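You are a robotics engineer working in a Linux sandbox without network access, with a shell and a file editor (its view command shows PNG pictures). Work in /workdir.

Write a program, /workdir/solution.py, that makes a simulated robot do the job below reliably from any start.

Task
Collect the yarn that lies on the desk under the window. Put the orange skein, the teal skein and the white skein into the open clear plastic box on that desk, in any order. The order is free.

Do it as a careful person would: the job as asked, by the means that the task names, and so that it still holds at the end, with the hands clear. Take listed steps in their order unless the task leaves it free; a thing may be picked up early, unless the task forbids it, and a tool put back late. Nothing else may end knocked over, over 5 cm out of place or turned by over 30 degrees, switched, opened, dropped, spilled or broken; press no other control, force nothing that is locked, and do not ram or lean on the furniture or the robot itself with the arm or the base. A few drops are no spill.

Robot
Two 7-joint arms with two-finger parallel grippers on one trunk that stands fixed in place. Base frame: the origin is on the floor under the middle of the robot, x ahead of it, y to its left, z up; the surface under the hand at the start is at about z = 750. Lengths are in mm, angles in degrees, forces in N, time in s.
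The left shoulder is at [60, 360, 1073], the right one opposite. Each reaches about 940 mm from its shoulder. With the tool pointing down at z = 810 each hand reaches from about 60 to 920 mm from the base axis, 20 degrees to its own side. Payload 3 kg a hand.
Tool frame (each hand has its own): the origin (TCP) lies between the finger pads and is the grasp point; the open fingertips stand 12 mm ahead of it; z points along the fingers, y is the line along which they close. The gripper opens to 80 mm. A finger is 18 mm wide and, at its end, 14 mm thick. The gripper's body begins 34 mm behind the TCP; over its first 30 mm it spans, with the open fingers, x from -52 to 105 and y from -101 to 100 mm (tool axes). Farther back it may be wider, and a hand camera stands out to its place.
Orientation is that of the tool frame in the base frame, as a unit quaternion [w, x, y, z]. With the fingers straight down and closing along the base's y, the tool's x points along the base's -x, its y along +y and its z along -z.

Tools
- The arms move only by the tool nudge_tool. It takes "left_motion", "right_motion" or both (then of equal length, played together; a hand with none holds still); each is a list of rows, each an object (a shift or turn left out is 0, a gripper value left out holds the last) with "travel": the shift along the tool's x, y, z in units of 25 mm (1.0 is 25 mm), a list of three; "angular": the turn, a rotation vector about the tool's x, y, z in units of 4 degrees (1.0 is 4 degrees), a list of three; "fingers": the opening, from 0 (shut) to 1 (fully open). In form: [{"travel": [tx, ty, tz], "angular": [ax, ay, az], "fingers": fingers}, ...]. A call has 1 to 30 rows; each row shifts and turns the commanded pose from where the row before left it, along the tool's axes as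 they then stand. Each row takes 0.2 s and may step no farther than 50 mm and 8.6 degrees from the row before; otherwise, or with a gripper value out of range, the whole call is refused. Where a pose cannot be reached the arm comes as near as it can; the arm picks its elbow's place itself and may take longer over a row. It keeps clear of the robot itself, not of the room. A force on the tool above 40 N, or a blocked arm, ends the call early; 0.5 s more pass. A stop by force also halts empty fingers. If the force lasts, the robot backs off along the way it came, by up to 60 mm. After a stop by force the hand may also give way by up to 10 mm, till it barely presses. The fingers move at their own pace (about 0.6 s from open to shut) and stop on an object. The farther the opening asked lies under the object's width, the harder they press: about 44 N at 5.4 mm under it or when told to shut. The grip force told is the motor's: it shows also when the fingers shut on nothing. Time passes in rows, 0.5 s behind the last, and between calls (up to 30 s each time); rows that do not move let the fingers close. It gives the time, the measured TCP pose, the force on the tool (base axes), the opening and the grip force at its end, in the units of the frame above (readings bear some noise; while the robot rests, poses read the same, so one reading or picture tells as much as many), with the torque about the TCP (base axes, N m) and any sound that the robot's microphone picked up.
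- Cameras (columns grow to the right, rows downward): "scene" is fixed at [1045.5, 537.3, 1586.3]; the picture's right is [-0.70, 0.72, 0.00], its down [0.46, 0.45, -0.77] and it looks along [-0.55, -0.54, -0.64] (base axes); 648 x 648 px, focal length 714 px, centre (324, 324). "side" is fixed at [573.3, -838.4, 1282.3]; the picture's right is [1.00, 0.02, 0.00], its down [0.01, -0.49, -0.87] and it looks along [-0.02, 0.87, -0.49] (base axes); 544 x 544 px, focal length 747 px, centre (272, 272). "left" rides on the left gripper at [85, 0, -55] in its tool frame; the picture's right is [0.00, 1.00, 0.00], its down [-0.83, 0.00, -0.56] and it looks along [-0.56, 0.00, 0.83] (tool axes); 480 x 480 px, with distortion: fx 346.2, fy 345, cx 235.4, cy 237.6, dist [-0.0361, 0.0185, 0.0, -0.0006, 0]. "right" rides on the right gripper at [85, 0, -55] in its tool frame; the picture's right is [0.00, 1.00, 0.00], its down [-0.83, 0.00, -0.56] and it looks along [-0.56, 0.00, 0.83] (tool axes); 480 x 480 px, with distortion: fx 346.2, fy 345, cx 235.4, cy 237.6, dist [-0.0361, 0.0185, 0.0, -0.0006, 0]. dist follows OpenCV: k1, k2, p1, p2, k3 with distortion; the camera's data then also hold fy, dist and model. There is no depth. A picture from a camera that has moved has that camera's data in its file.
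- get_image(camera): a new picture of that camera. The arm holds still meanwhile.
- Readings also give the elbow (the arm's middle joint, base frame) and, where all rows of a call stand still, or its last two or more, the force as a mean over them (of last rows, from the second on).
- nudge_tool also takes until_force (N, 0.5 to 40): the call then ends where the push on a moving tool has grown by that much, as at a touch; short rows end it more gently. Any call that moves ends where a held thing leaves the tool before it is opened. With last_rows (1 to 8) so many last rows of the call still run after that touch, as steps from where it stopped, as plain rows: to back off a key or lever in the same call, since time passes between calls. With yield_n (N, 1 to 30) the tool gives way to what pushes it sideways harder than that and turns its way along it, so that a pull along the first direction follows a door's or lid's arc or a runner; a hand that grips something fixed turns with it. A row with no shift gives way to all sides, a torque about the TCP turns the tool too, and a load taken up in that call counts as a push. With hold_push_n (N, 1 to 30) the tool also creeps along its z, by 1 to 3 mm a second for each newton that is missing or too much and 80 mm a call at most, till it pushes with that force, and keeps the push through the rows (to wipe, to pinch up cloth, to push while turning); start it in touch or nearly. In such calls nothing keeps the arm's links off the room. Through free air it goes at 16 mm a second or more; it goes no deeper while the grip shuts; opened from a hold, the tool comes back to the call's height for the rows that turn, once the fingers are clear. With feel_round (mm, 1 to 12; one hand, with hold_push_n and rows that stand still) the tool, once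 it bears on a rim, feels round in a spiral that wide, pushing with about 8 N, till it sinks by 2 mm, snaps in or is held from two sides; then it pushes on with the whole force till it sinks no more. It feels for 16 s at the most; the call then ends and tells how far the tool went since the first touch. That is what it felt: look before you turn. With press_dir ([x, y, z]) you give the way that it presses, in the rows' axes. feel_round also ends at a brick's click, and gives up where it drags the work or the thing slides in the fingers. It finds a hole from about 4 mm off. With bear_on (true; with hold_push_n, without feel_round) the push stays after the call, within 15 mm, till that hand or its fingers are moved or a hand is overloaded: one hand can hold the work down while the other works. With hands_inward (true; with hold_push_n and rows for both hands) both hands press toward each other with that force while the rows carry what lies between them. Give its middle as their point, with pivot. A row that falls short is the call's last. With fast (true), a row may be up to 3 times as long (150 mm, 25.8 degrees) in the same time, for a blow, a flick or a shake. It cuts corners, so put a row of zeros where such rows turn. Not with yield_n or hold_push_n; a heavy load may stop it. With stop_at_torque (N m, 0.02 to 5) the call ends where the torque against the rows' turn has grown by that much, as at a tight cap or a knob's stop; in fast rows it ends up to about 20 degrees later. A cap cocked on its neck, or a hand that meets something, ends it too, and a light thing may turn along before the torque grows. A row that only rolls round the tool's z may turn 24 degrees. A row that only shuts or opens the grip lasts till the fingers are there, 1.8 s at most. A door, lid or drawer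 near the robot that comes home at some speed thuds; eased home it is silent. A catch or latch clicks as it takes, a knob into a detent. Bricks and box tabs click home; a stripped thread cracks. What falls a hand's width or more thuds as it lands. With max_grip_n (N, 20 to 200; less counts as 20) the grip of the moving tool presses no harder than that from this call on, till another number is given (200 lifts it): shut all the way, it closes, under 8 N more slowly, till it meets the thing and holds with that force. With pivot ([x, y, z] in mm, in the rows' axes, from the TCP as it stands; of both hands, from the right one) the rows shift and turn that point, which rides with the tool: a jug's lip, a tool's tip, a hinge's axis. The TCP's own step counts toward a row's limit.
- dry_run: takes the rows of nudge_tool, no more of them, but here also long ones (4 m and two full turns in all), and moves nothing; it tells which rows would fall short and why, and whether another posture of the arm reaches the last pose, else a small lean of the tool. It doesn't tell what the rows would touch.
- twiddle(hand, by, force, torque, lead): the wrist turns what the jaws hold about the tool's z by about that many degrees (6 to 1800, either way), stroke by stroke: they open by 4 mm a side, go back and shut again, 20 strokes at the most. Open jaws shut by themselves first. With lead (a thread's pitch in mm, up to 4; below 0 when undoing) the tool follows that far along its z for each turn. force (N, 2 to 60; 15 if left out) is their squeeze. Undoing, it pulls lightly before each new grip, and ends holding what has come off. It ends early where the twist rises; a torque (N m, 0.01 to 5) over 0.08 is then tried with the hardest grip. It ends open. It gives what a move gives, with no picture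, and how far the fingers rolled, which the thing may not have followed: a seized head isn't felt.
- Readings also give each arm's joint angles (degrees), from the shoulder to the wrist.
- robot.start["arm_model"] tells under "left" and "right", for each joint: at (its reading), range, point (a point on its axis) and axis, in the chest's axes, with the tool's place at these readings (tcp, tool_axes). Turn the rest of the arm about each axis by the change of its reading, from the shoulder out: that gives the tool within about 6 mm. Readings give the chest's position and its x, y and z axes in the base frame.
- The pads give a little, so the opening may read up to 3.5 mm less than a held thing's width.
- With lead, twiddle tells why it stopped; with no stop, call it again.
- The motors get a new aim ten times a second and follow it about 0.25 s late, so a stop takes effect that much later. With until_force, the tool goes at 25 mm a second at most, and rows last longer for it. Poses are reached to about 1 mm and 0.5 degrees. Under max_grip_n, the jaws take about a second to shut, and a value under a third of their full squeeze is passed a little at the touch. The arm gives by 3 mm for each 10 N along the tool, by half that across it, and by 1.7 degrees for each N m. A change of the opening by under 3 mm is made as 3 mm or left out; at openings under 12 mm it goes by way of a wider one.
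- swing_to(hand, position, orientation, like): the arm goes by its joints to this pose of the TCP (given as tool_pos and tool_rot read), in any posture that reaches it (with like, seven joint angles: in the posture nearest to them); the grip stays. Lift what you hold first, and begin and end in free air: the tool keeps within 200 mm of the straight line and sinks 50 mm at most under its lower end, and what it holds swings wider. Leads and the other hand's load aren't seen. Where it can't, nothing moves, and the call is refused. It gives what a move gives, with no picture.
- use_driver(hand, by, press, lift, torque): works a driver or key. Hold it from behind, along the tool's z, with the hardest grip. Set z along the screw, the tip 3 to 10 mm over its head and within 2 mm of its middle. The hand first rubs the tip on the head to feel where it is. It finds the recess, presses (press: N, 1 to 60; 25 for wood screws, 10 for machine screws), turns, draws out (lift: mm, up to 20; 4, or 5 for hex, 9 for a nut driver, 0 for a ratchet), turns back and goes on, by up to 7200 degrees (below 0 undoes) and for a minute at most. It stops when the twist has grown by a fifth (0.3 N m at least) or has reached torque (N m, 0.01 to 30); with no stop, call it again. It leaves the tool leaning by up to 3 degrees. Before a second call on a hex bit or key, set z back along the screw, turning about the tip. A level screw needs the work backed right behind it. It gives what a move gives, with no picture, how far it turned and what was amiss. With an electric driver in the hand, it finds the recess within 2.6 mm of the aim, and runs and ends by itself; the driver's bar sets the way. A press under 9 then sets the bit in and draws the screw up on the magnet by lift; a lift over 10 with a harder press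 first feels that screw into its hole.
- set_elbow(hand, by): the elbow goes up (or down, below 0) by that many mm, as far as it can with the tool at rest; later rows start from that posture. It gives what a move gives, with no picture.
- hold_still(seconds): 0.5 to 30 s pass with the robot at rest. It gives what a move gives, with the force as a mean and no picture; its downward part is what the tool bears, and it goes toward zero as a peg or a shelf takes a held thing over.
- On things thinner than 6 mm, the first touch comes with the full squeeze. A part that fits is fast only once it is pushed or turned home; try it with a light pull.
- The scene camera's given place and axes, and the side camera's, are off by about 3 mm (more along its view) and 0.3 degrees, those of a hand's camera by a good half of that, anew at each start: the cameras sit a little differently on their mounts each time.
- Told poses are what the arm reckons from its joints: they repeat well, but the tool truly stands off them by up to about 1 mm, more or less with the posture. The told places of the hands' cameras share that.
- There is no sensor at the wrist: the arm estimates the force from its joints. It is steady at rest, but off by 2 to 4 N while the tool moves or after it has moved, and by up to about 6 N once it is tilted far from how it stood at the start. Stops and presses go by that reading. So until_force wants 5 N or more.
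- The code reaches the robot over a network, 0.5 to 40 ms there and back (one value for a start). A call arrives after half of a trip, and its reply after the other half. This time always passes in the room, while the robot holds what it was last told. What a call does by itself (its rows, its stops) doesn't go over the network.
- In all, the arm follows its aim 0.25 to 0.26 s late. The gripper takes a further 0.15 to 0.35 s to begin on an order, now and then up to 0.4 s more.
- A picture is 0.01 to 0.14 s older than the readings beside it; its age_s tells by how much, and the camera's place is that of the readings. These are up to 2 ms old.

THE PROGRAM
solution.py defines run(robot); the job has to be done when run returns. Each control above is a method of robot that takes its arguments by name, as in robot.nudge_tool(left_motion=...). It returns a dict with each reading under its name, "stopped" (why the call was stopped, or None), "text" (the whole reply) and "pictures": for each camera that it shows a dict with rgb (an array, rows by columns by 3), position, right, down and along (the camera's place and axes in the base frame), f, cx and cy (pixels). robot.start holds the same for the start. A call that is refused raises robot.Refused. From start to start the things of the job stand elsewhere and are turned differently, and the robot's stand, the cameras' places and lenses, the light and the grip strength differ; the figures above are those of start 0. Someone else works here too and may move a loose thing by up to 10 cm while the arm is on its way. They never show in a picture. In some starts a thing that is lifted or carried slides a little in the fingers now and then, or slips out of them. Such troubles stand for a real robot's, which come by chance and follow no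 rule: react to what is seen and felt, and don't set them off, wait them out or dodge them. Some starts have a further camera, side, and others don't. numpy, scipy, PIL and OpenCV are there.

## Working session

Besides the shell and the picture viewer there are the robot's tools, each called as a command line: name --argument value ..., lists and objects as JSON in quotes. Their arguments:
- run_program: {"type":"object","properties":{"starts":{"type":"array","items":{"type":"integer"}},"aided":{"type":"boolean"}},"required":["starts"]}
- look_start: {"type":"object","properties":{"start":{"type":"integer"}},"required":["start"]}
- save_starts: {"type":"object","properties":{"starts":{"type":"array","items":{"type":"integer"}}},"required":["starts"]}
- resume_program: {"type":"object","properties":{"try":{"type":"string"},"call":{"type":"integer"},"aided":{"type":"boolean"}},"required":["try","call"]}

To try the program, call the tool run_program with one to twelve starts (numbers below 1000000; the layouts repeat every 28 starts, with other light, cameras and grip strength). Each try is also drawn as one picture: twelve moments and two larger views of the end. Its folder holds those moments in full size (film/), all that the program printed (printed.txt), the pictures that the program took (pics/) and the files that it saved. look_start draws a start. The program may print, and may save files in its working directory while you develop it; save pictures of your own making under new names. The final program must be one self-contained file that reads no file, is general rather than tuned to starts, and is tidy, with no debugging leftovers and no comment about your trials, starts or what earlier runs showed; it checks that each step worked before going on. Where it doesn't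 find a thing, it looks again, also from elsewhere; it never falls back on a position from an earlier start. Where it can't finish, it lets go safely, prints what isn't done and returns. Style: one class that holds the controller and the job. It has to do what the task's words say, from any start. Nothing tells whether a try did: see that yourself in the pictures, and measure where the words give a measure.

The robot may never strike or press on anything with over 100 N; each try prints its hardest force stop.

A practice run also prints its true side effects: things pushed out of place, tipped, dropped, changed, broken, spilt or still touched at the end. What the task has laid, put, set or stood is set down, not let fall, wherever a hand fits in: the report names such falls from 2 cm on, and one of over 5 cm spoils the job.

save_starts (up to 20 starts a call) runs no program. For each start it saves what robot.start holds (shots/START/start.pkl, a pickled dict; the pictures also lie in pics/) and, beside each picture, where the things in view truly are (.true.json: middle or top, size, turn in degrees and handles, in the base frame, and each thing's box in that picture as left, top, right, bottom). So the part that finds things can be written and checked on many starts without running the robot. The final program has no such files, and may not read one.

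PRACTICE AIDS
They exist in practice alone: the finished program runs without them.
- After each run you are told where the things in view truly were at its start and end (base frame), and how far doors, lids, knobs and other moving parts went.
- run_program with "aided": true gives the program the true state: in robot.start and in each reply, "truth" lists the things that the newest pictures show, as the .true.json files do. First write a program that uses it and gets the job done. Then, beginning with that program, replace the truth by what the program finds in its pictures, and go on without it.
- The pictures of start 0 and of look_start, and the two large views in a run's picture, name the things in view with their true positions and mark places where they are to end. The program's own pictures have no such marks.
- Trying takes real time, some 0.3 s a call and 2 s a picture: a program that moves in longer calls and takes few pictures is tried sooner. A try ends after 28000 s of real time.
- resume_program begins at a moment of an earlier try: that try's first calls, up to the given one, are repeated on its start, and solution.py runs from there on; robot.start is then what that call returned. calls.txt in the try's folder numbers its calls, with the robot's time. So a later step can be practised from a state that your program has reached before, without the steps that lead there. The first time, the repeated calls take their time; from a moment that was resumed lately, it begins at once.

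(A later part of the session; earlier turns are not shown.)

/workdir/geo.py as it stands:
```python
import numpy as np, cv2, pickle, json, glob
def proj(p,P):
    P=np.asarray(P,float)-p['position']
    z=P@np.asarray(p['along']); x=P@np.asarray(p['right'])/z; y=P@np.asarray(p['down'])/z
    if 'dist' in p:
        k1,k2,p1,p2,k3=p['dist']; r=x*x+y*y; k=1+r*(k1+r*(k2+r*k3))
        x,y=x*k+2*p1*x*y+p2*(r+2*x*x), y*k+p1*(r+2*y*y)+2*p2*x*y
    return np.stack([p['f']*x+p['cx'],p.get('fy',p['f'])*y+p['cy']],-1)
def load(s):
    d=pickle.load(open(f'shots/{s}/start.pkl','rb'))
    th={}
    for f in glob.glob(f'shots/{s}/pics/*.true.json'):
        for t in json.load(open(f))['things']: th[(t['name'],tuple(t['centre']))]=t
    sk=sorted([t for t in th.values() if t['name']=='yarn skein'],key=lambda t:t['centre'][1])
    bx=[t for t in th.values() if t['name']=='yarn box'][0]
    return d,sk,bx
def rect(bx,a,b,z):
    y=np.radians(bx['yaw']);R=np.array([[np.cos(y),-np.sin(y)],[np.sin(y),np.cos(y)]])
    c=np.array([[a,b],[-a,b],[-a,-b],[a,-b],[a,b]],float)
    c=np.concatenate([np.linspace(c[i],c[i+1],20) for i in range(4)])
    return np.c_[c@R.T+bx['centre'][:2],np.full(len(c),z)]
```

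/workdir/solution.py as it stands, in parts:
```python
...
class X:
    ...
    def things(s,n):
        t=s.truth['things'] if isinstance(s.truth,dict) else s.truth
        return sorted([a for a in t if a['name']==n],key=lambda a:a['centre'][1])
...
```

```bash
cd /workdir && cat > src/head.py <<'E'
"""Puts the orange, teal and white skeins into the clear box, guided by the hand cameras.

The left hand reaches the box; the right hand passes it what lies too far away. A skein with no
room for the hand beside it is first pushed clear. The desk is looked at anew after every step.
"""
import itertools
from collections import namedtuple

import cv2
import numpy as np
from scipy import ndimage
from scipy.spatial.transform import Rotation

# Lengths are in mm, angles in degrees, forces in N; places are in the base frame.
DESK_Z = 750.0
SKEIN_SIZE = (160.0, 72.0, 75.0)
BOX_SIZE = (248.0, 298.0, 160.0)
BOX_WALL = 4.0
RIM_Z = DESK_Z + BOX_SIZE[2]
COLOURS = ("orange", "teal", "white")

OPEN = 80.0
GRIP_DEPTH = 27.0           # of the TCP under the top of a skein
GRIP_FORCE = 30.0
TOUCH_FORCE = 7.0
TRAVEL_Z = 1000.0           # a held skein clears the rim from this height of the TCP
CLOSE_LOOK = 85.0           # height of the last look over the pose of the grip
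WRIST_REACH = 710.0         # from the shoulder, with the elbow still bent
MARGIN = 4.0                # the least room that is planned between the hand and a thing
UP = np.array([0.0, 0.0, 1.0])

# An upright block: its middle, the heading of its length, its size.
Block = namedtuple("Block", "x y z yaw length width height")
# A pose of the TCP: yaw 0 has the camera toward the robot; lean tips the hand away from it.
Pose = namedtuple("Pose", "x y z yaw lean", defaults=(0.0, 0.0))
# The hand takes the skein's yaw, with the TCP `past` its middle as seen from the camera.
Grasp = namedtuple("Grasp", "hand skein past lean")
# A stroke of the fingers from one pose to another.
Push = namedtuple("Push", "hand opening start end")

POSTS = {"left": Pose(480, 260, 1220), "right": Pose(470, -280, 1220)}


# ---------------------------------------------------------------------------- geometry

def heading(yaw):
    """Level unit vector at this yaw."""
    return np.array([np.cos(np.radians(yaw)), np.sin(np.radians(yaw)), 0.0])


def wrap(angle, period=360.0):
    return (angle + period / 2) % period - period / 2


def place_of(thing):
    return np.array(thing[:3], float)


def apart(one, other):
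    """Level distance between two things."""
    return np.hypot(one.x - other.x, one.y - other.y)


def shifted(thing, by):
    x, y, z = place_of(thing) + by
    return thing._replace(x=x, y=y, z=z)


def aligned(block, yaw):
    """The same block, with its yaw named as near to this one as it can be."""
    return block._replace(yaw=yaw + wrap(block.yaw - yaw, 180))


def top_of(block):
    return block.z + block.height / 2


def axes_of(thing):
    """Columns: along, across and up."""
    return np.column_stack([heading(thing.yaw), heading(thing.yaw + 90), UP])


def local(points, thing):
    return (points - place_of(thing)) @ axes_of(thing)


def tool_axes(pose):
    turn = Rotation.from_euler("ZY", [pose.yaw, pose.lean], degrees=True)
    return turn.as_matrix() @ np.diag([-1.0, 1.0, -1.0])


def between(start, end, count):
    """So many even steps from one pose to another."""
    return [Pose(*values) for values in np.linspace(start, end, count + 1)[1:]]


def surface(*spans, spacing=9.0):
    """Points on the faces of a cuboid given by its three (low, high) spans."""
    ticks = [np.linspace(a, b, int(np.ceil(abs(b - a) / spacing)) + 1) for a, b in spans]
    points = np.stack(np.meshgrid(*ticks), -1).reshape(-1, 3)
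    return points[np.isclose(points[:, :, None], np.array(spans)).any(axis=(1, 2))]


HAND_BODY = np.vstack([
    surface((-30, 30), (-101, 101), (-108, -36)),
    surface((-52, -30), (-17, 17), (-83, -45)),                 # block on the back
    surface((30, 80), (-6, 6), (-100, -72)),                    # camera stalk
    surface((76, 111), (-14, 14), (-86, -51)),                  # camera
    surface((-45, 45), (-93, 45), (-155, -110), spacing=20),    # flange
    surface((-52, 52), (-52, 52), (-270, -155), spacing=30),    # wrist
])
FINGER = np.vstack([surface((-9, 9), (0, 15), (-10, 12), spacing=4),
                    surface((-10, 10), (0, 24), (-36, -14), spacing=5)])


def hand_points(pose, opening):
    finger = FINGER + [0, opening / 2, 0]
    points = np.vstack([HAND_BODY, finger, finger * [1, -1, 1]])
    return points @ tool_axes(pose).T + place_of(pose)


def block_points(block):
    """Outline of a block, just over its foot."""
    half = np.array(block[4:6]) / 2
    ring = surface((-half[0], half[0]), (-half[1], half[1]), (0, 0))
    ring = ring[np.isclose(np.abs(ring[:, :2]), half).any(axis=1)]
    return ring @ axes_of(block).T + place_of(block) - (block.height / 2 - 12) * UP


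def clearance(points, blocks):
    """Least distance from the points to the blocks, taken as solid down to the desk."""
    least = np.inf
    for block in blocks:
        out = local(points, block)
        out[:, :2] = np.abs(out[:, :2])
        out -= np.array(block[4:]) / 2
        distance = np.linalg.norm(np.maximum(out, 0), axis=1) + np.minimum(out.max(axis=1), 0)
        least = min(least, distance.min())
    return least


def walls_of(box):
    along, across = heading(box.yaw), heading(box.yaw + 90)
    return [wall for side in (-0.5, 0.5) for wall in (
        shifted(box, side * (box.length - BOX_WALL) * along)._replace(length=BOX_WALL),
        shifted(box, side * (box.width - BOX_WALL) * across)._replace(width=BOX_WALL))]


def lies_in(skein, box):
    along, across, _ = np.abs(local(place_of(skein), box))
    return along < box.length / 2 and across < box.width / 2 and skein.z < RIM_Z - 20


def grip_pose(grasp):
    skein = grasp.skein
    x, y, _ = place_of(skein) + grasp.past * heading(skein.yaw)
    return Pose(x, y, top_of(skein) - GRIP_DEPTH + abs(grasp.lean) / 2, skein.yaw, grasp.lean)


def stroke(skein, way, distance, posture, opening, aside):
    """Where the TCP starts and ends to push a skein so far along the heading `way`.

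    `posture` gives the hand's height and turn, `aside` its offset from the skein's middle.
    """
    ahead = heading(way)
    points = hand_points(posture._replace(x=0, y=0), opening)
    lead = (points[points[:, 2] <= top_of(skein) + 1] @ ahead).max()
    depth = min(size / 2 / max(abs(ahead @ axis), 1e-6)
                for size, axis in zip(skein[4:6], axes_of(skein).T))
    x, y, _ = place_of(skein) - (depth + lead) * ahead + aside * heading(way + 90)
    touch = posture._replace(x=x, y=y)
    return shifted(touch, -3.0 * ahead), shifted(touch, distance * ahead)


E
cat > src/job.py <<'E'
# ---------------------------------------------------------------------------- the job

class YarnCollector:
    """Drives the arms and does the job. A step that goes amiss raises RuntimeError."""

    MAX_STEPS = 30

    def __init__(self, robot):
        self.robot = robot
        self.readings = robot.start
        self.shoulders = {
            hand: np.add(robot.start["chest position"], robot.start["arm_model"][hand]["point"][0])
            for hand in POSTS}
        self.box = None
        self.skeins = {}        # by colour, as last seen
        self.fixtures = []      # the screen and the binders
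        self.front_x = np.inf   # from here on the desk is known to bear a skein
        self.blocked = []       # poses that the hand could not get down to

    # ---- the job

    def run(self):
        try:
            for _ in range(self.MAX_STEPS):
                try:
                    self.survey()
                    if not self.next_step():
                        break
                except (RuntimeError, self.robot.Refused) as trouble:
                    print("Starting over:", trouble)
                    self.get_clear()
        finally:
            missing = [colour for colour in COLOURS if not self.is_stowed(colour)]
            print("Not in the box: " + ", ".join(missing) if missing else "All yarn is in the box.")

    def is_stowed(self, colour):
        return bool(self.box) and colour in self.skeins and lies_in(self.skeins[colour], self.box)

    def next_step(self):
        """Does one step of the job; False if there is none to do."""
        loose = [colour for colour in self.skeins if not self.is_stowed(colour)]
        if not (self.box and loose):
            return False
        push = self.plan_room()
        if push:
            self.push(push)
            return True
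        options = [(score, colour, grasp) for colour in loose
                   for score, grasp in self.grasps(colour, self.skeins[colour])]
        if options:
            _, colour, grasp = max(options)
            self.shift(colour, grasp)
            return True
        push = self.plan_freeing(loose)
        if push:
            self.push(push)
        return bool(push)

    def shift(self, colour, grasp):
        """Takes a skein to the box, or else to where the left hand can take it."""
        direct = grasp.hand == "left" and grasp.lean == 0
        spot = None if direct else self.plan_handover(colour, grasp)
        if not (direct or spot):
            self.blocked.append(grip_pose(grasp))
            raise RuntimeError(f"no free spot to pass the {colour} skein on")
        grasp = self.pick(colour, grasp)
        if direct and self.stow(colour, grasp):
            return
        self.lay_down(grasp._replace(skein=spot or self.plan_handover(colour, grasp) or grasp.skein))

    def pick(self, colour, grasp):
        """Lifts a skein, aiming anew on the way down. Gives the grasp as it was made."""
        hand = grasp.hand
        self.travel(hand, grip_pose(grasp))
        for height in (TRAVEL_Z, grip_pose(grasp).z + CLOSE_LOOK):
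            if self.move(hand, grip_pose(grasp)._replace(z=height), careful=height < TRAVEL_Z):
                raise RuntimeError(f"met something over the {colour} skein")
            seen = self.sight(hand, colour, grasp.skein)
            if not seen or apart(seen, grasp.skein) > 15:
                raise RuntimeError(f"the {colour} skein is not where it was")
            grasp = grasp._replace(skein=aligned(seen, grasp.skein.yaw))
        pose = grip_pose(grasp)
        self.move(hand, pose._replace(z=height))
        self.move(hand, pose, careful=True)
        if self.pose(hand).z > pose.z + 15:
            self.blocked.append(pose)
            raise RuntimeError(f"the fingers did not get down beside the {colour} skein")
        self.nudge(hand, [{"fingers": 0}] + [{}] * 4, max_grip_n=GRIP_FORCE)
        self.check_hold(hand)
        self.rise(hand)
        self.check_hold(hand)
        return grasp

    def stow(self, colour, grasp):
        """Sets the held skein down in the box; False if it did not go in and is still held."""
        for _ in range(3):
            goal = grip_pose(self.plan_stowing(colour, grasp))
            self.travel("left", goal)
            self.check_hold("left")
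            before, self.box = self.box, self.sight_box() or self.box
            if apart(before, self.box) > 15:
                continue
            goal = grip_pose(self.plan_stowing(colour, grasp))
            self.move("left", goal._replace(z=TRAVEL_Z))
            if self.set_down("left", goal):
                return True
        return False

    def lay_down(self, grasp):
        goal = grip_pose(grasp)
        self.travel(grasp.hand, goal)
        if not self.set_down(grasp.hand, goal):
            raise RuntimeError("the spot for the skein is not free")

    def set_down(self, hand, goal):
        """Lowers the held skein till it is borne, and lets go if that is about where planned."""
        self.check_hold(hand)
        self.move(hand, shifted(goal, -10 * UP), careful=True)
        self.check_hold(hand)
        borne = self.pose(hand).z < goal.z + 45
        if borne:
            self.set_fingers(hand, OPEN)
        self.rise(hand)
        return borne

    def push(self, push):
        hand = push.hand
        self.travel(hand, push.start)
        self.set_fingers(hand, push.opening)
        if self.move(hand, push.start, careful=True):
            self.blocked.append(push.start)
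            raise RuntimeError("the fingers did not get down beside the skein to push it")
        if self.move(hand, push.end, careful=True):
            self.blocked.append(push.start)
        back = place_of(push.start) - place_of(push.end)
        self.move(hand, shifted(self.pose(hand), back * 5 / np.linalg.norm(back)))
        self.rise(hand)
        self.set_fingers(hand, OPEN)

    def get_clear(self):
        """Lifts both hands off the desk, empty and open."""
        for hand in POSTS:
            if self.holds(hand):
                self.move(hand, self.pose(hand)._replace(z=DESK_Z + 40), careful=True)
                self.set_fingers(hand, OPEN)
            self.rise(hand)
            self.set_fingers(hand, OPEN)

    # ---- looking

    def survey(self):
        for hand, post in POSTS.items():
            self.travel(hand, post, post.z)
        pictures = [self.look(hand) for hand in POSTS]
        self.box = find_box(pictures[0])
        self.fixtures = find_fixtures(pictures)
        self.skeins = find_skeins(pictures, self.box)
        self.front_x = min(self.front_x, self.box.x - 20, *[s.x for s in self.skeins.values()])

    def look(self, hand):
        self.robot.hold_still(seconds=0.5)
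        return self.robot.get_image(camera=hand)["pictures"][hand]

    def sight(self, hand, colour, expected):
        return find_skeins([self.look(hand)], self.box).get(colour)

    def sight_box(self):
        return find_box(self.look("left"))

    # ---- planning

    def in_reach(self, hand, pose, spare=0.0):
        """Whether the hand gets to this pose, and straight up from there."""
        finger = tool_axes(pose)[:, 2]
        for height in (pose.z, TRAVEL_Z):
            arm = place_of(pose._replace(z=height)) - 210 * finger - self.shoulders[hand]
            axial = arm @ finger
            if np.hypot(axial, np.linalg.norm(arm - axial * finger) - 88) > WRIST_REACH - spare:
                return False
        twist = pose.yaw - np.degrees(np.arctan2(arm[1], arm[0]))
        return abs(pose.yaw) < 170 and -190 < (twist if hand == "left" else -twist) < 105

    def is_blocked(self, pose):
        return any(apart(pose, other) < 8 and abs(pose.yaw - other.yaw) < 8
                   and pose.lean == other.lean for other in self.blocked)

    def room(self, points, but, give=0.0):
        """Clearance from all but one skein. Skeins slide aside easily: `give` allows for it."""
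        others = [skein for colour, skein in self.skeins.items() if colour != but]
        return min(clearance(points, walls_of(self.box) + self.fixtures),
                   clearance(points, others) + give)

    def grasps(self, colour, skein, leans=(0, -14, 14), margin=MARGIN):
        """The ways to take this skein, each with a score."""
        for lean, hand, turn, past in itertools.product(leans, POSTS, (0, 180), (0, 20, -15, 40)):
            grasp = Grasp(hand, skein._replace(yaw=wrap(skein.yaw + turn)), past, lean)
            pose = grip_pose(grasp)
            if not self.in_reach(hand, pose) or self.is_blocked(pose) or lean < 0 < past - 20:
                continue
            room = self.room(hand_points(pose, OPEN), colour, give=8)
            if room >= margin:
                direct = hand == "left" and lean == 0
                yield (min(room, 15) + 20 * direct - abs(past) / 8 - abs(lean)
                       - abs(pose.yaw) / 40), grasp

    def plan_handover(self, colour, grasp):
        """A free spot on the desk where this grasp can lay the skein for the left hand."""
        options = []
        for back, y, yaw in itertools.product(range(10, 100, 20), range(-200, 201, 25),
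                                              range(-90, 91, 30)):
            spot = Block(self.front_x + back, y, DESK_Z + SKEIN_SIZE[2] / 2, yaw, *SKEIN_SIZE)
            giving = grip_pose(grasp._replace(skein=spot))
            taking = grip_pose(Grasp("left", spot, 0, 0))
            if not (self.in_reach(grasp.hand, giving) and self.in_reach("left", taking, spare=10)):
                continue
            points = np.vstack([block_points(spot), hand_points(giving, OPEN),
                                hand_points(taking, OPEN)])
            room = self.room(points, colour)
            if room >= 2 * MARGIN and not lies_in(spot, self.box):
                options.append((min(room, 40) - abs(yaw) / 20 - back / 20
                                - apart(spot, grasp.skein) / 50, spot))
        return max(options)[1] if options else None

    def plan_stowing(self, colour, grasp):
        """Where the held skein goes: across the box, on its floor or else on another skein."""
        box = aligned(self.box, -10)
        stowed = [self.skeins[other] for other in self.skeins
                  if other != colour and self.is_stowed(other)]
        middle = shifted(grasp.skein._replace(x=box.x, y=box.y, yaw=box.yaw),
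                         np.clip(14 - grasp.past, 0, 28) * heading(box.yaw))
        middle = middle._replace(z=DESK_Z + BOX_WALL + middle.height / 2)
        spots = [shifted(middle, side * heading(box.yaw + 90)) for side in range(35, -36, -5)]
        spot = max(spots, key=lambda spot: clearance(block_points(spot), stowed))
        if clearance(block_points(spot), stowed) < 6:
            spot = min(spots, key=lambda spot: min(apart(spot, other) for other in stowed))
            spot = shifted(spot, spot.height * UP)
        return grasp._replace(skein=spot)

    def plan_room(self):
        """A push that takes a stowed skein from the middle of the box to one of its ends."""
        box = aligned(self.box, -10)
        options = []
        for colour in filter(self.is_stowed, self.skeins):
            skein = aligned(self.skeins[colour], box.yaw)
            outline = local(block_points(skein), box)[:, 1]
            for side, turn, aside in itertools.product((1, -1), (0, 180), (0, 7, -7, 15, -15)):
                way = box.yaw + 90 * side
                distance = box.width / 2 - BOX_WALL - 5 - (side * outline).max()
                posture = Pose(0, 0, top_of(skein) - GRIP_DEPTH, wrap(box.yaw + turn))
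                push = Push("left", 16, *stroke(skein, way, distance, posture, 16, aside))
                if 25 < distance < 115 and self.can_push(push, colour, distance * heading(way)):
                    options.append((-distance - abs(aside) - turn / 12, push))
        return max(options)[1] if options else None

    def plan_freeing(self, loose):
        """The shortest push after which one of these skeins can be taken."""
        for distance, colour in itertools.product(range(30, 131, 20), loose):
            skein = self.skeins[colour]
            for way in skein.yaw + np.array([0, 90, 180, 270]):
                step = distance * heading(way)
                moved = shifted(skein, step)
                if moved.x < min(skein.x, self.front_x) - 5:
                    continue
                if not any(self.grasps(colour, moved, leans=(0,), margin=3 * MARGIN)):
                    continue
                top = top_of(skein)
                postures = (Pose(0, 0, top - 22, wrap(way)), Pose(0, 0, top - 22, wrap(way + 180)),
                            Pose(0, 0, top + 6, wrap(way), 35))
                for posture, hand, aside in itertools.product(postures, POSTS, (0, 15, -15)):
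                    push = Push(hand, 0, *stroke(skein, way, distance, posture, 0, aside))
                    if self.can_push(push, colour, step, margin=1):
                        return push
        return None

    def can_push(self, push, colour, step, margin=MARGIN):
        poses = [push.start] + between(push.start, push.end, 4)
        if self.is_blocked(push.start) or not all(self.in_reach(push.hand, p) for p in poses):
            return False
        outline = block_points(self.skeins[colour])
        return (all(self.room(outline + part * step, colour) > 0 for part in (0.33, 0.67, 1))
                and all(self.room(hand_points(p, push.opening), colour) >= margin for p in poses))

    # ---- the arms

    def pose(self, hand):
        axes = self.axes(hand)
        return Pose(*self.readings[f"{hand}_tool_pos"],
                    np.degrees(np.arctan2(-axes[0, 1], axes[1, 1])),
                    np.degrees(np.arcsin(axes[2, 0])))

    def axes(self, hand):
        return Rotation.from_quat(np.roll(self.readings[f"{hand}_tool_rot"], -1)).as_matrix()

    def holds(self, hand):
        return (20 < self.readings[f"{hand}_gripper_width"] < OPEN - 4
                and self.readings[f"{hand}_gripper_force"] > 4)

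    def check_hold(self, hand):
        if not self.holds(hand):
            raise RuntimeError(f"the {hand} hand holds no skein")

    def nudge(self, hand, rows, **options):
        self.readings = self.robot.nudge_tool(**{f"{hand}_motion": rows}, **options)
        return self.readings["stopped"]

    def set_fingers(self, hand, opening):
        if abs(self.readings[f"{hand}_gripper_width"] - opening) > 2:
            self.nudge(hand, [{"fingers": opening / OPEN}, {}])

    def rows_to(self, hand, goal, step):
        """Rows for a straight move in steps of this length at most."""
        last, axes = self.pose(hand), self.axes(hand)
        length = np.linalg.norm(place_of(goal) - place_of(last))
        turn = np.hypot(goal.yaw - last.yaw, goal.lean - last.lean)
        rows = []
        for pose in between(last, goal, int(max(length / step, turn / 7)) + 1):
            swing = Rotation.from_matrix(axes.T @ tool_axes(pose)).as_rotvec(degrees=True)
            rows.append({"travel": ((place_of(pose) - place_of(last)) @ axes / 25).tolist(),
                         "angular": (swing / 4).tolist()})
            last, axes = pose, tool_axes(pose)
        return rows

    def move(self, hand, goal, careful=False):
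        """Moves straight to a pose. A careful move is slow, ends at a touch and tells so."""
        options = {"until_force": TOUCH_FORCE} if careful else {}
        for _ in range(3):
            rows = self.rows_to(hand, goal, 3.5 if careful else 28)
            for first in range(0, len(rows), 30):
                stopped = self.nudge(hand, rows[first:first + 30], **options)
                if stopped and careful:
                    return True
                if stopped:
                    raise RuntimeError(f"the {hand} arm was stopped: {stopped}")
            pose = self.pose(hand)
            if np.linalg.norm(place_of(pose) - place_of(goal)) < 2.5 and abs(pose.yaw - goal.yaw) < 2:
                return False
        raise RuntimeError(f"the {hand} hand falls short of its aim")

    def rise(self, hand):
        pose = self.pose(hand)
        if pose.z < TRAVEL_Z - 5:
            self.move(hand, pose._replace(z=TRAVEL_Z))

    def travel(self, hand, goal, height=TRAVEL_Z):
        """Goes to a place over the goal, drawing back as far as it takes to pass the screen."""
        self.rise(hand)
        start, goal = self.pose(hand), goal._replace(z=height)
        if np.allclose(start, goal, atol=3):
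            return
        for limit in np.arange(max(start.x, goal.x), 450, -40):
            legs = [pose._replace(x=min(pose.x, limit)) for pose in (start, goal)]
            if all(clearance(hand_points(pose, OPEN), self.fixtures) > 20
                   for pose in between(*legs, 12)):
                break
        else:
            legs = []
        for pose in legs + [goal]:
            if not np.allclose(self.pose(hand), pose, atol=2):
                self.move(hand, pose)


def run(robot):
    YarnCollector(robot).run()
E
cat > src/vtruth.py <<'E'
# truth-based stand-ins
def _things(p,n): return [t for t in p['truth'] if t['name']==n]
_ID={}
def find_box(p,near=None):
    t=_things(p,'yarn box')[0]; return Block(*t['centre'],t['yaw'],*BOX_SIZE)
def find_fixtures(ps):
    t=_things(ps[0],'webcam shutter')
    if not t: return []
    c=np.array(t[0]['handles'][0]); yaw=np.degrees(np.arctan2(t[0]['axis'][1],t[0]['axis'][0]))
    return [shifted(Block(c[0],c[1],970,yaw,560,60,440),20*heading(yaw+90))]
def find_skeins(ps,box):
    ts=_things(ps[-1],'yarn skein')
    if not _ID:
        for c,t in zip(('white','teal','orange'),sorted(ts,key=lambda t:t['centre'][1])): _ID[c]=t['centre']
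    best=min(itertools.permutations(ts,3),key=lambda q:sum(np.linalg.norm(np.subtract(t['centre'],_ID[c]))**.5 for c,t in zip(COLOURS,q))) if len(ts)==3 else ts
    for c,t in zip(COLOURS,best): _ID[c]=t['centre']
    return {c:Block(*t['centre'],t['yaw'],*SKEIN_SIZE) for c,t in zip(COLOURS,best)}


E
cat > src/debug.py <<'E'


# ---- development harness
import pickle, time as _time
class Logged:
    def __init__(s,robot):
        s.r=robot; s.start=robot.start; s.Refused=robot.Refused; s.n=0; s.log=open('log.txt','w'); s.pics=[]; s.lastT=None; s.job=None
    def truth(s,t):
        t=t.get('truth'); return t['things'] if isinstance(t,dict) else t
    def note(s,txt): s.log.write(txt+'\n'); s.log.flush()
    def __getattr__(s,name):
        def call(**k):
            import sys
            f=sys._getframe(1); chain=[]
            while f and f.f_code.co_name!='run':
                if f.f_code.co_name not in ('nudge','<listcomp>','next_step'): chain.append(f.f_code.co_name)
                f=f.f_back
            t=getattr(s.r,name)(**k); s.n+=1
            tr=s.truth(t)
            if name=='nudge_tool':
                h='left' if 'left_motion' in k else 'right'
                s.note(f"{s.n} t={t['time']} {'/'.join(chain[::-1])} {h} {np.round(t[h+'_tool_pos']).astype(int).tolist()} F={np.round(t[h+'_wrist_force']).astype(int).tolist()} w={t[h+'_gripper_width']}/{t[h+'_gripper_force']} {(t['stopped'] or '')[:110]}")
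            if tr:
                T=sorted((a['name'][5:8],[int(v) for v in a['centre']],int(a['yaw']),a['tilt']) for a in tr if a['name'].startswith('yarn'))
                if T!=s.lastT: s.note(f"      T {T}")
                s.lastT=T
            if name=='get_image':
                p=t['pictures'][k['camera']]
                s.note(f"{s.n} pic {k['camera']} {'/'.join(chain[::-1])} cpu={_time.process_time():.1f}")
                if tr:
                    p['truth']=tr
                    s.pics.append(dict(n=s.n,cam=k['camera'],chain=chain[::-1],truth=tr,width=t[k['camera']+'_gripper_width']))
                    pickle.dump(s.pics,open('truth.pkl','wb'))
            return t
        return call
def _fmt(v):
    if isinstance(v,dict): return '{'+', '.join(f'{k}:{_fmt(x)}' for k,x in v.items())+'}'
    if isinstance(v,Block): return f'B({v.x:.1f},{v.y:.1f},{v.z:.0f},{v.yaw:.1f})'
    if isinstance(v,(tuple,list)): return '('+','.join(_fmt(x) for x in v)+')'
    if isinstance(v,(float,np.floating)): return f'{v:.1f}'
    return str(v)
def run(robot):
    L=Logged(robot)
    def spy(name):
        f=getattr(YarnCollector,name)
        def g(self,*a,**k):
            if name in ('shift','push','lay_down'): L.note(f'>> {name} {_fmt(a)}')
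            r=f(self,*a,**k)
            if name=='survey': L.note(f'>> survey box {_fmt(self.box)} {_fmt(self.skeins)} fix {_fmt(self.fixtures)}')
            elif name.startswith('sight'): L.note(f'>> {name} {_fmt(r)}')
            return r
        setattr(YarnCollector,name,g)
    for n in ('shift','push','lay_down','survey','sight','sight_box'): spy(n)
    J=YarnCollector(L); J.run()
    if 'EXTRA' in globals(): EXTRA(J)
E
cat > src/extra.py <<'E'
def EXTRA(J):
    b=J.box
    for p in (Pose(b.x-40,b.y,1130,0),Pose(b.x,b.y+20,1130,-90),Pose(b.x-20,b.y-20,1130,80)):
        J.travel('left',p,p.z); J.look('left')
E
cat src/head.py src/vtruth.py src/job.py src/debug.py src/extra.py > solution.py; python -c "import solution"
```

```text
(no output)
```

run_program --starts '[12,20]' --aided true

```text
start 12: the program crashed; ended at 4 s after 4 calls; force stops 0; side effects: none; picture: runs/010_start12/film.png
truly, at the start (base frame, mm): yarn skein middle [648.0, -223.0, 787.0], turned -177.0 degrees; yarn box middle [670.0, 340.0, 830.0], turned 0.0 degrees; yarn skein middle [594.0, 128.0, 787.0], turned 5.0 degrees; yarn skein middle [721.0, -30.0, 787.0], turned -64.0 degrees; webcam shutter middle [913.0, 127.0, 1173.0], slid to 0.0 (shut 0.0, open 22.0)
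truly, at the end (base frame, mm): yarn skein middle [648.0, -223.0, 787.0], turned -177.0 degrees; yarn box middle [670.0, 340.0, 830.0], turned 0.0 degrees; yarn skein middle [594.0, 128.0, 787.0], turned 5.0 degrees; yarn skein middle [721.0, -30.0, 787.0], turned -64.0 degrees
truly, parts that move: webcam shutter slides from 0 (shut) to 22 (open) mm: 0 at the start, 0 to 0 on the way, 0 at the end
Not in the box: orange, teal, white
Traceback (most recent call last):
  File "solution.py", line 610, in run
    J=YarnCollector(L); J.run()
                        ~~~~~^^
  File "solution.py", line 219, in run
    self.survey()
    ~~~~~~~~~~~^^
  File "solution.py", line 604, in g
    r=f(self,*a,**k)
  File "solution.py", line 347, in survey
    pictures = [self.look(hand) for hand in POSTS]
                ~~~~~~~~~^^^^^^
  File "solution.py", line 355, in look
    return self.robot.get_image(camera=hand)["pictures"][hand]
           ~~~~~~~~~~~~~~~~~~~~^^^^^^^^^^^^^
  File "solution.py", line 588, in call
    s.pics.append(dict(n=s.n,cam=k['camera'],chain=chain[::-1],truth=tr,width=t[k['camera']+'_gripper_width']))
                                                                              ~^^^^^^^^^^^^^^^^^^^^^^^^^^^^^^
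KeyError: 'left_gripper_width'

start 20: the program crashed; ended at 4 s after 4 calls; force stops 0; side effects: none; picture: runs/010_start20/film.png
truly, at the start (base frame, mm): yarn skein middle [700.0, -250.0, 787.0], turned 0.0 degrees; yarn box middle [670.0, 290.0, 830.0], turned 0.0 degrees; yarn skein middle [660.0, -13.0, 787.0], turned 0.0 degrees; yarn skein middle [707.0, -161.0, 787.0], turned 180.0 degrees; webcam shutter middle [913.0, 78.0, 1173.0], slid to 0.0 (shut 0.0, open 22.0); sale computer middle [964.0, 66.0, 967.0], turned -103.0 degrees
truly, at the end (base frame, mm): yarn skein middle [700.0, -250.0, 787.0], turned 0.0 degrees; yarn box middle [670.0, 290.0, 830.0], turned 0.0 degrees; yarn skein middle [660.0, -13.0, 787.0], turned 0.0 degrees; yarn skein middle [707.0, -161.0, 787.0], turned 180.0 degrees
truly, parts that move: webcam shutter slides from 0 (shut) to 22 (open) mm: 0 at the start, 0 to 0 on the way, 0 at the end
Not in the box: orange, teal, white
Traceback (most recent call last):
  File "solution.py", line 610, in run
    J=YarnCollector(L); J.run()
                        ~~~~~^^
  File "solution.py", line 219, in run
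    self.survey()
    ~~~~~~~~~~~^^
  File "solution.py", line 604, in g
    r=f(self,*a,**k)
  File "solution.py", line 347, in survey
    pictures = [self.look(hand) for hand in POSTS]
                ~~~~~~~~~^^^^^^
  File "solution.py", line 355, in look
    return self.robot.get_image(camera=hand)["pictures"][hand]
           ~~~~~~~~~~~~~~~~~~~~^^^^^^^^^^^^^
  File "solution.py", line 588, in call
    s.pics.append(dict(n=s.n,cam=k['camera'],chain=chain[::-1],truth=tr,width=t[k['camera']+'_gripper_width']))
                                                                              ~^^^^^^^^^^^^^^^^^^^^^^^^^^^^^^
KeyError: 'left_gripper_width'
```

```bash
cd /workdir && sed -i "s/,width=t\[k\['camera'\]+'_gripper_width'\]//" src/debug.py && cat src/head.py src/vtruth.py src/job.py src/debug.py src/extra.py > solution.py
cat > mock.py <<'E'
"""kinematic mock to exercise the planner offline"""
import sys,copy,pickle,json,glob,time,io,contextlib,numpy as np
from scipy.spatial.transform import Rotation as Rot
from geo import load
def build():
    ns={}; exec(''.join(open('src/'+f).read() for f in ('head.py','vtruth.py','job.py')),ns); return ns
class Mock:
    class Refused(Exception): pass
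    def __init__(s,n,ns,jit=None):
        d,sk,bx=load(n); s.ns=ns; s.start=d; s.st=dict(d); s.sk=copy.deepcopy(sk); s.bx=bx; s.held={}; s.calls=0
        s.mon=[t for f in glob.glob(f'shots/{n}/pics/*.true.json') for t in json.load(open(f))['things'] if t['name']=='webcam shutter'][:1]
        s.ev=[]
    def blk(s,t): return s.ns['Block'](*t['centre'],t['yaw'],*t['size'])
    def hold_still(s,seconds): return s.st
    def get_image(s,camera): return {'pictures':{camera:{'truth':copy.deepcopy(s.sk+[s.bx]+s.mon)}}}
    def nudge_tool(s,**k):
        h='left' if 'left_motion' in k else 'right'; st=s.st=dict(s.st); st['stopped']=None; s.calls+=1
        p=np.array(st[h+'_tool_pos'],float); R=Rot.from_quat(np.roll(st[h+'_tool_rot'],-1)).as_matrix()
        assert 1<=len(k[h+'_motion'])<=30
        for r in k[h+'_motion']:
            d=R@np.array(r.get('travel',[0,0,0]))*25; a=np.array(r.get('angular',[0,0,0]))*4
            assert np.linalg.norm(d)<=50 and np.linalg.norm(a)<=8.6
            R2=R@Rot.from_rotvec(a,degrees=True).as_matrix(); t=s.held.get(h)
            if t:
                c=p+d+R2@R.T@(np.array(t['centre'])-p)
                floor=791 if s.ns['lies_in'](s.blk(t)._replace(z=800),s.blk(s.bx)) else 787
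                for o in s.sk:
                    if o is not t and s.ns['clearance'](s.ns['block_points'](s.blk(t)._replace(z=787)),[s.blk(o)])<0: floor=max(floor,o['centre'][2]+75)
                if c[2]<floor-1 and d[2]<-1: st['stopped']='touch'; t['centre'][2]=floor; break
                t['centre']=c.tolist(); Q=R2@R.T; t['yaw']+=np.degrees(np.arctan2(Q[1,0],Q[0,0]))
            elif st[h+'_gripper_width']<20 and p[2]<840 and abs(d[2])<.5 and 'until_force' in k:
                o=min(s.sk,key=lambda o:s.ns['clearance'](p[None],[s.blk(o)])); 
                if np.linalg.norm(d[:2])>1: o['centre']=(np.array(o['centre'])+d*[1,1,0]*.95).tolist()
            p=p+d; R=R2
            if 'fingers' in r:
                w=r['fingers']*80; st[h+'_gripper_force']=0
                if w>70 and t: del s.held[h]
                for o in s.sk:
                    if w<1 and np.linalg.norm(o['centre']-p)<48: s.held[h]=o; w=42; st[h+'_gripper_force']=25
                st[h+'_gripper_width']=w
        st[h+'_tool_pos']=p.tolist(); st[h+'_tool_rot']=np.roll(Rot.from_matrix(R).as_quat(),1).tolist()
        return st
def one(n,seed=None):
    ns=build(); m=Mock(n,ns); Y=ns['YarnCollector']; ev=[]
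    if seed is not None:
        rng=np.random.default_rng(seed); fix=ns['find_fixtures']([{'truth':m.mon}])
        while 1:
            t=m.sk[rng.integers(3)]; a=rng.uniform(0,360); b=ns['shifted'](m.blk(t),rng.uniform(50,100)*ns['heading'](a))
            if 570<b.x<830 and ns['clearance'](ns['block_points'](b),[m.blk(o) for o in m.sk+[m.bx] if o is not t]+[f._replace(width=120) for f in fix])>8: t['centre']=list(b[:3]); break
    for name in ('shift','push'):
        def spy(f,name):
            def g(self,*a):
                ev.append(f"{a[1].hand[0].upper()}{a[0][0]}{'/p%d'%a[1].past if a[1].past else ''}{'/l%d'%a[1].lean if a[1].lean else ''}{'/flip' if abs(a[1].skein.yaw)>100 else ''}" if name=='shift' else ('.' if a[0].opening else f"PUSH({a[0].hand[0]},lean{a[0].start.lean:.0f},{ns['apart'](a[0].start,a[0].end):.0f})"))
                return f(self,*a)
            return g
        setattr(Y,name,spy(getattr(Y,name),name))
    lay=[(int(t['centre'][0]),int(t['centre'][1]),int(t['yaw'])) for t in m.sk+[m.bx]]
    t0=time.time(); o=io.StringIO()
    with contextlib.redirect_stdout(o): Y(m).run()
    ok=o.getvalue().startswith('All')
    return ok,f"{n} {seed} {' '.join(ev)} {time.time()-t0:.0f}s {'' if ok else o.getvalue()[-200:]+str(lay)} {'STACK' if max(t['centre'][2] for t in m.sk)>830 else ''}"
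if __name__=='__main__':
    from multiprocessing import Pool
    jobs=[(n,None) for n in range(28)] if len(sys.argv)<2 else [(n%28,n) for n in range(int(sys.argv[1]),int(sys.argv[2]))]
    for ok,txt in Pool(2).starmap(one,jobs):
        if len(sys.argv)<2 or not ok or 'PUSH' in txt or '/l' in txt: print(txt)
E
OMP_NUM_THREADS=1 python mock.py
```

```text
0 None Lt/flip . Rw Lw Ro Lo 2s  STACK
1 None Lw . Lt Lo/p40/flip 0s  STACK
2 None Lt . Rw Lw PUSH(l,lean35,33) Lo 1s  STACK
3 None Rw Rt Lt . Rw/p-15 Lw PUSH(r,lean35,33) Lo 3s Starting over: no free spot to pass the white skein on
All yarn is in the box.
[(609, -264, 0), (716, -129, 26), (701, 52, 19), (670, 290, 0)] STACK
4 None Rw Rw/p-15 Rt/p40 Rw/p20 Rw/l-14 Rw/l14 Rw/p40 Rw/p-15/l14 Rw/p-15/l-14 Rt/p40/l14 Rw/p20/l-14 Rw/p20/l14 Rt/p20/l14 PUSH(l,lean0,33) Lo/p-15 . Rt/p20 Lt Rw/p40/l14 Lw 6s al skein on
Starting over: no free spot to pass the white skein on
Starting over: no free spot to pass the white skein on
Starting over: no free spot to pass the teal skein on
All yarn is in the box.
[(646, -267, -165), (700, -160, 0), (635, -71, 3), (670, 240, 0)] STACK
5 None Lo . Rt Lt Rw Lw 1s  STACK
6 None Lt . Lo Rw Lw 1s  STACK
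7 None Lo . Lt Rw Lw 1s  STACK
8 None Lo/p-15 . Lt Rw Lw 1s  STACK
9 None Lt . Lo/p40 Rw/p-15 Lw 1s  STACK
10 None Lo . Lt Rw Lw 1s  STACK
11 None Lt . Lo Rw Lw 1s  STACK
12 None Lt . Rw Lw PUSH(l,lean35,73) Lo 1s  STACK
13 None Lo . Rt Lt Rw Lw 2s  STACK
14 None Lo . Lt/p-15 Rw Lw 1s  STACK
15 None Lo . Rw/p40 Lw Lt 1s  STACK
16 None Lo . Rt Lt Rw Lw 2s  STACK
17 None Lt . Lo/p-15 Rw Lw 1s  STACK
18 None Lt . Lo Rw Lw 1s  STACK
19 None Lt/p-15 . Lo/p40 Rw Lw 1s  STACK
20 None Lo . 1s Not in the box: teal, white
[(700, -250, 0), (707, -161, 180), (660, -13, 0), (670, 290, 0)] 
21 None Lo . Lt/p-15 Rw Lw 1s  STACK
22 None Lt . Lo Rw Lw 1s  STACK
23 None Lo . Lt Rw Lw 1s  STACK
24 None Lt . Lo/p-15 Rw Lw 1s  STACK
25 None Lo . Rw Lw Rt Lt 2s  STACK
26 None Lo/p-15 . Lt Rw Lw 1s  STACK
27 None Lo/p20 . Rw Lw Rt Lt 1s  STACK
```

```bash
cd /workdir && python - <<'E'
from geo import *
import glob,json
for n in range(28):
    d,sk,bx=load(n)
    m=[t for f in glob.glob(f'shots/{n}/pics/*.true.json') for t in json.load(open(f))['things'] if t['name']=='webcam shutter']
    y=np.radians(bx['yaw']); ext=abs(np.cos(y))*124+abs(np.sin(y))*149
    mx=m[0]['centre'][0] if m else np.nan
    print(n,'mon',m[0]['centre'][:2] if m else None,'boxfront-mon',round(bx['centre'][0]-ext-mx) if m else None,'box.x-mon',bx['centre'][0]-mx,'minskein-mon',min(t['centre'][0] for t in sk)-mx)
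E
python - <<'E'
import sys; sys.path.insert(0,'/workdir')
from geo import *
import json
p=json.load(open('/workdir/runs/009_start5/pics/003_left.json'))
for k in ('position','right','down','along'): p[k]=np.array(p[k])
for x in (500,510,520,530,540): print(x,proj(p,[x,120,750]))
E
```

```text
0 mon [913.0, 28.0] boxfront-mon -413 box.x-mon -279.0 minskein-mon -319.0
1 mon None boxfront-mon None box.x-mon nan minskein-mon nan
2 mon [913.0, 28.0] boxfront-mon -367 box.x-mon -243.0 minskein-mon -274.0
3 mon [913.0, 77.0] boxfront-mon -367 box.x-mon -243.0 minskein-mon -304.0
4 mon None boxfront-mon None box.x-mon nan minskein-mon nan
5 mon [913.0, 28.0] boxfront-mon -367 box.x-mon -243.0 minskein-mon -251.0
6 mon [913.0, 77.0] boxfront-mon -422 box.x-mon -271.0 minskein-mon -281.0
7 mon [913.0, 127.0] boxfront-mon -367 box.x-mon -243.0 minskein-mon -242.0
8 mon [913.0, 127.0] boxfront-mon -367 box.x-mon -243.0 minskein-mon -311.0
9 mon [913.0, 77.0] boxfront-mon -367 box.x-mon -243.0 minskein-mon -276.0
10 mon [913.0, 78.0] boxfront-mon -425 box.x-mon -273.0 minskein-mon -284.0
11 mon None boxfront-mon None box.x-mon nan minskein-mon nan
12 mon [913.0, 127.0] boxfront-mon -367 box.x-mon -243.0 minskein-mon -319.0
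13 mon [913.0, 77.0] boxfront-mon -367 box.x-mon -243.0 minskein-mon -314.0
14 mon [913.0, 28.0] boxfront-mon -415 box.x-mon -267.0 minskein-mon -279.0
15 mon [913.0, 127.0] boxfront-mon -367 box.x-mon -243.0 minskein-mon -287.0
16 mon None boxfront-mon None box.x-mon nan minskein-mon nan
17 mon [913.0, 77.0] boxfront-mon -367 box.x-mon -243.0 minskein-mon -279.0
18 mon None boxfront-mon None box.x-mon nan minskein-mon nan
19 mon [913.0, 77.0] boxfront-mon -410 box.x-mon -266.0 minskein-mon -289.0
20 mon [913.0, 78.0] boxfront-mon -367 box.x-mon -243.0 minskein-mon -253.0
21 mon [913.0, 77.0] boxfront-mon -425 box.x-mon -284.0 minskein-mon -295.0
22 mon [913.0, 127.0] boxfront-mon -405 box.x-mon -278.0 minskein-mon -288.0
23 mon [913.0, 127.0] boxfront-mon -413 box.x-mon -276.0 minskein-mon -310.0
24 mon None boxfront-mon None box.x-mon nan minskein-mon nan
25 mon [913.0, 28.0] boxfront-mon -406 box.x-mon -279.0 minskein-mon -313.0
26 mon [913.0, 127.0] boxfront-mon -387 box.x-mon -255.0 minskein-mon -287.0
27 mon None boxfront-mon None box.x-mon nan minskein-mon nan
500 [234.45288162  92.83610004]
510 [234.45663698 100.08407629]
520 [234.46014103 107.18021633]
530 [234.46340893 114.1290804 ]
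540 [234.46645474 120.93500635]
```

```bash
cd /workdir && python - <<'E'
import re
h=open('src/head.py').read()
h=h.replace('''def place_of(thing):''','''def wound(yaw, hand):
    """This yaw, counted within the turn that the hand's wrist can make."""
    middle = -45.0 if hand == "left" else 45.0
    return middle + wrap(yaw - middle)


def place_of(thing):''')
h=h[:h.index('def stroke(')]+'''def stroke(hand, skein, way, distance, posture, opening, aside):
    """The push that takes a skein so far along the heading `way`.

    `posture` gives the hand's height and turn, `aside` its offset from the skein's middle.
    """
    ahead = heading(way)
    posture = posture._replace(yaw=wound(posture.yaw, hand))
    depth = min(size / 2 / max(abs(ahead @ axis), 1e-6)
                for size, axis in zip(skein[4:6], axes_of(skein).T))
    face = place_of(skein) * [1, 1, 0] - depth * ahead + aside * heading(way + 90)
    poses = []
    for width, progress in ((0.0, -3.0), (opening, distance)):
        points = hand_points(posture, width)
        lead = (points[points[:, 2] <= top_of(skein) + 1] @ ahead).max()
        poses.append(shifted(posture, face + (progress - lead) * ahead))
    return Push(hand, *poses, opening)


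'''
h=h.replace('''# A stroke of the fingers from one pose to another.
Push = namedtuple("Push", "hand opening start end")''','''# The fingers go down shut at `start`, spread to `opening` and push on to `end`.
Push = namedtuple("Push", "hand start end opening")''')
open('src/head.py','w').write(h)
j=open('src/job.py').read()
a=j.index('        options = [(score, colour, grasp) for colour in loose'); b=j.index('    def pick(')
j=j[:a]+'''        options = [(score, colour, grasp) for colour in loose
                   for score, grasp in self.grasps(colour, self.skeins[colour])]
        for _, colour, grasp in sorted(options, reverse=True):
            if is_direct(grasp) or self.plan_handover(colour, grasp):
                self.shift(colour, grasp)
                return True
        push = self.plan_freeing(loose)
        if push:
            self.push(push)
        return bool(push)

    def shift(self, colour, grasp):
        """Takes a skein to the box, or else to where the left hand can take it."""
        grasp = self.pick(colour, grasp)
        if not (is_direct(grasp) and self.stow(colour, grasp)):
            self.lay_down(grasp._replace(skein=self.plan_handover(colour, grasp) or grasp.skein))

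'''+j[b:]
j=j.replace('''        self.set_fingers(hand, push.opening)
        if self.move(hand, push.start, careful=True):
            self.blocked.append(push.start)
            raise RuntimeError("the fingers did not get down beside the skein to push it")
''','''        self.set_fingers(hand, 0)
        if self.move(hand, push.start, careful=True):
            self.blocked.append(push.start)
            raise RuntimeError("the fingers did not get down beside the skein to push it")
        self.set_fingers(hand, push.opening)
''')
j=j.replace('''        self.front_x = min(self.front_x, self.box.x - 20, *[s.x for s in self.skeins.values()])
''','''        if self.front_x is None:
            self.front_x = min(self.box.x - 55, *[skein.x for skein in self.skeins.values()])
''').replace('self.front_x = np.inf   #','self.front_x = None     #')
j=j.replace('return abs(pose.yaw) < 170 and -190 <','return -195 <')
j=j.replace('skein._replace(yaw=wrap(skein.yaw + turn))','skein._replace(yaw=wound(skein.yaw + turn, hand))')
j=j.replace('''                direct = hand == "left" and lean == 0
                yield (min(room, 15) + 20 * direct -''','''                yield (min(room, 15) + 20 * is_direct(grasp) -''')
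j=j.replace('range(10, 100, 20)','range(25, 130, 20)').replace('back / 20','abs(back - 50) / 20')
j=j.replace('aligned(self.box, -10)','aligned(self.box, -40)')
j=j.replace('''wrap(box.yaw + turn))
                push = Push("left", 16, *stroke(skein, way, distance, posture, 16, aside))''','''box.yaw + turn)
                push = stroke("left", skein, way, distance, posture, 22, aside)''')
j=j.replace('''(Pose(0, 0, top - 22, wrap(way)), Pose(0, 0, top - 22, wrap(way + 180)),
                            Pose(0, 0, top + 6, wrap(way), 35))''','''(Pose(0, 0, top - 22, way), Pose(0, 0, top - 22, way + 180),
                            Pose(0, 0, top + 6, way, 35))''')
j=j.replace('Push(hand, 0, *stroke(skein, way, distance, posture, 0, aside))','stroke(hand, skein, way, distance, posture, 0, aside)')
j=j.replace('''        return (all(self.room(outline + part * step, colour) > 0 for part in (0.33, 0.67, 1))
                and all(self.room(hand_points(p, push.opening), colour) >= margin for p in poses))''','''        return (all(self.room(outline + part * step, colour) > 0 for part in (0.33, 0.67, 1))
                and all(self.room(hand_points(pose, push.opening if index else 0), colour, give=4)
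                        >= margin for index, pose in enumerate(poses)))''')
j=j.replace("np.degrees(np.arctan2(-axes[0, 1], axes[1, 1])),","wound(np.degrees(np.arctan2(-axes[0, 1], axes[1, 1])), hand),")
open('src/job.py','w').write(j)
h=open('src/head.py').read()
h=h.replace('''def grip_pose(grasp):''','''def is_direct(grasp):
    """Whether a skein that is held so can go straight into the box."""
    return grasp.hand == "left" and grasp.lean == 0


def grip_pose(grasp):''')
open('src/head.py','w').write(h)
E
sed -i 's/\*\.95/*.99/; s/st\[h+._gripper_width.\]<20 and/st[h+"_gripper_width"]<30 and/' mock.py
sed -i "s/                w=r\['fingers'\]\*80; st\[h+'_gripper_force'\]=0/&\n                if 5<w<30:\n                    o=min(s.sk,key=lambda o:s.ns['clearance'](p[None],[s.blk(o)])); u=R[:,1]; o['centre']=(np.array(o['centre'])+u*np.sign(u@(o['centre']-p))*(w\/2-3)).tolist()/" mock.py
OMP_NUM_THREADS=1 python mock.py
```

```text
0 None Lt/flip . Rw Lw . Ro Lo 4s  
1 None Lw . Lt . Lo/p40/flip 0s  
2 None Lt . Rw Lw . PUSH(l,lean35,33) Lo 2s  
3 None Rt Lt . Rw Lw . PUSH(r,lean35,33) Lo 4s  
4 None Lo/p40/flip . Rw Lw . Rt Lt 3s  
5 None Lo . Lt/p20/flip . Rw Lw 2s  
6 None Lt . Lo . Rw Lw 2s  
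7 None Lo . Lt . Rw Lw 2s  
8 None Lo/p-15 . Lt . Lw/p20/flip 1s  
9 None Lt . Lo/p40 . Rw/p-15 Lw 2s  
10 None Lo . Lt . Rw Lw 2s  
11 None Lt . Lo . Rw Lw 1s  
12 None Lt . Rw Lw . PUSH(l,lean35,53) Lo 2s  
13 None Lo . Rt Lt . Rw Lw 3s  
14 None Lo . Lt/p-15 . Rw Lw 2s  
15 None Lo . Rw/p40 Lw . Lt 2s  
16 None Lo . Rt Lt . Rw Lw 3s  
17 None Lt . Lo/p-15 . Rw Lw 2s  
18 None Lt . Lo . Rw Lw 1s  
19 None Lt/p-15 . Lo/p40 . Rw Lw 2s  
20 None Lo . PUSH(r,lean35,33) Lt/p40/flip . Rw Lw 2s  
21 None Lo . Lt/p-15 . Rw Lw 2s  
22 None Lt . Lo . Rw Lw 2s  
23 None Lo . Lt . Lw/p40/flip 1s  
24 None Lt . Lo/p-15 . Rw Lw 2s  
25 None Lo . Rw Lw . Rt Lt 4s  
26 None Lo/p-15 . Lt . Rw Lw 2s  
27 None Lo/p20 . Rw Lw . Rt Lt 2s  
```

```bash
cd /workdir && cat src/head.py src/vtruth.py src/job.py src/debug.py src/extra.py > solution.py && python -c "import solution" && wc -l solution.py
```

```text
625 solution.py
```

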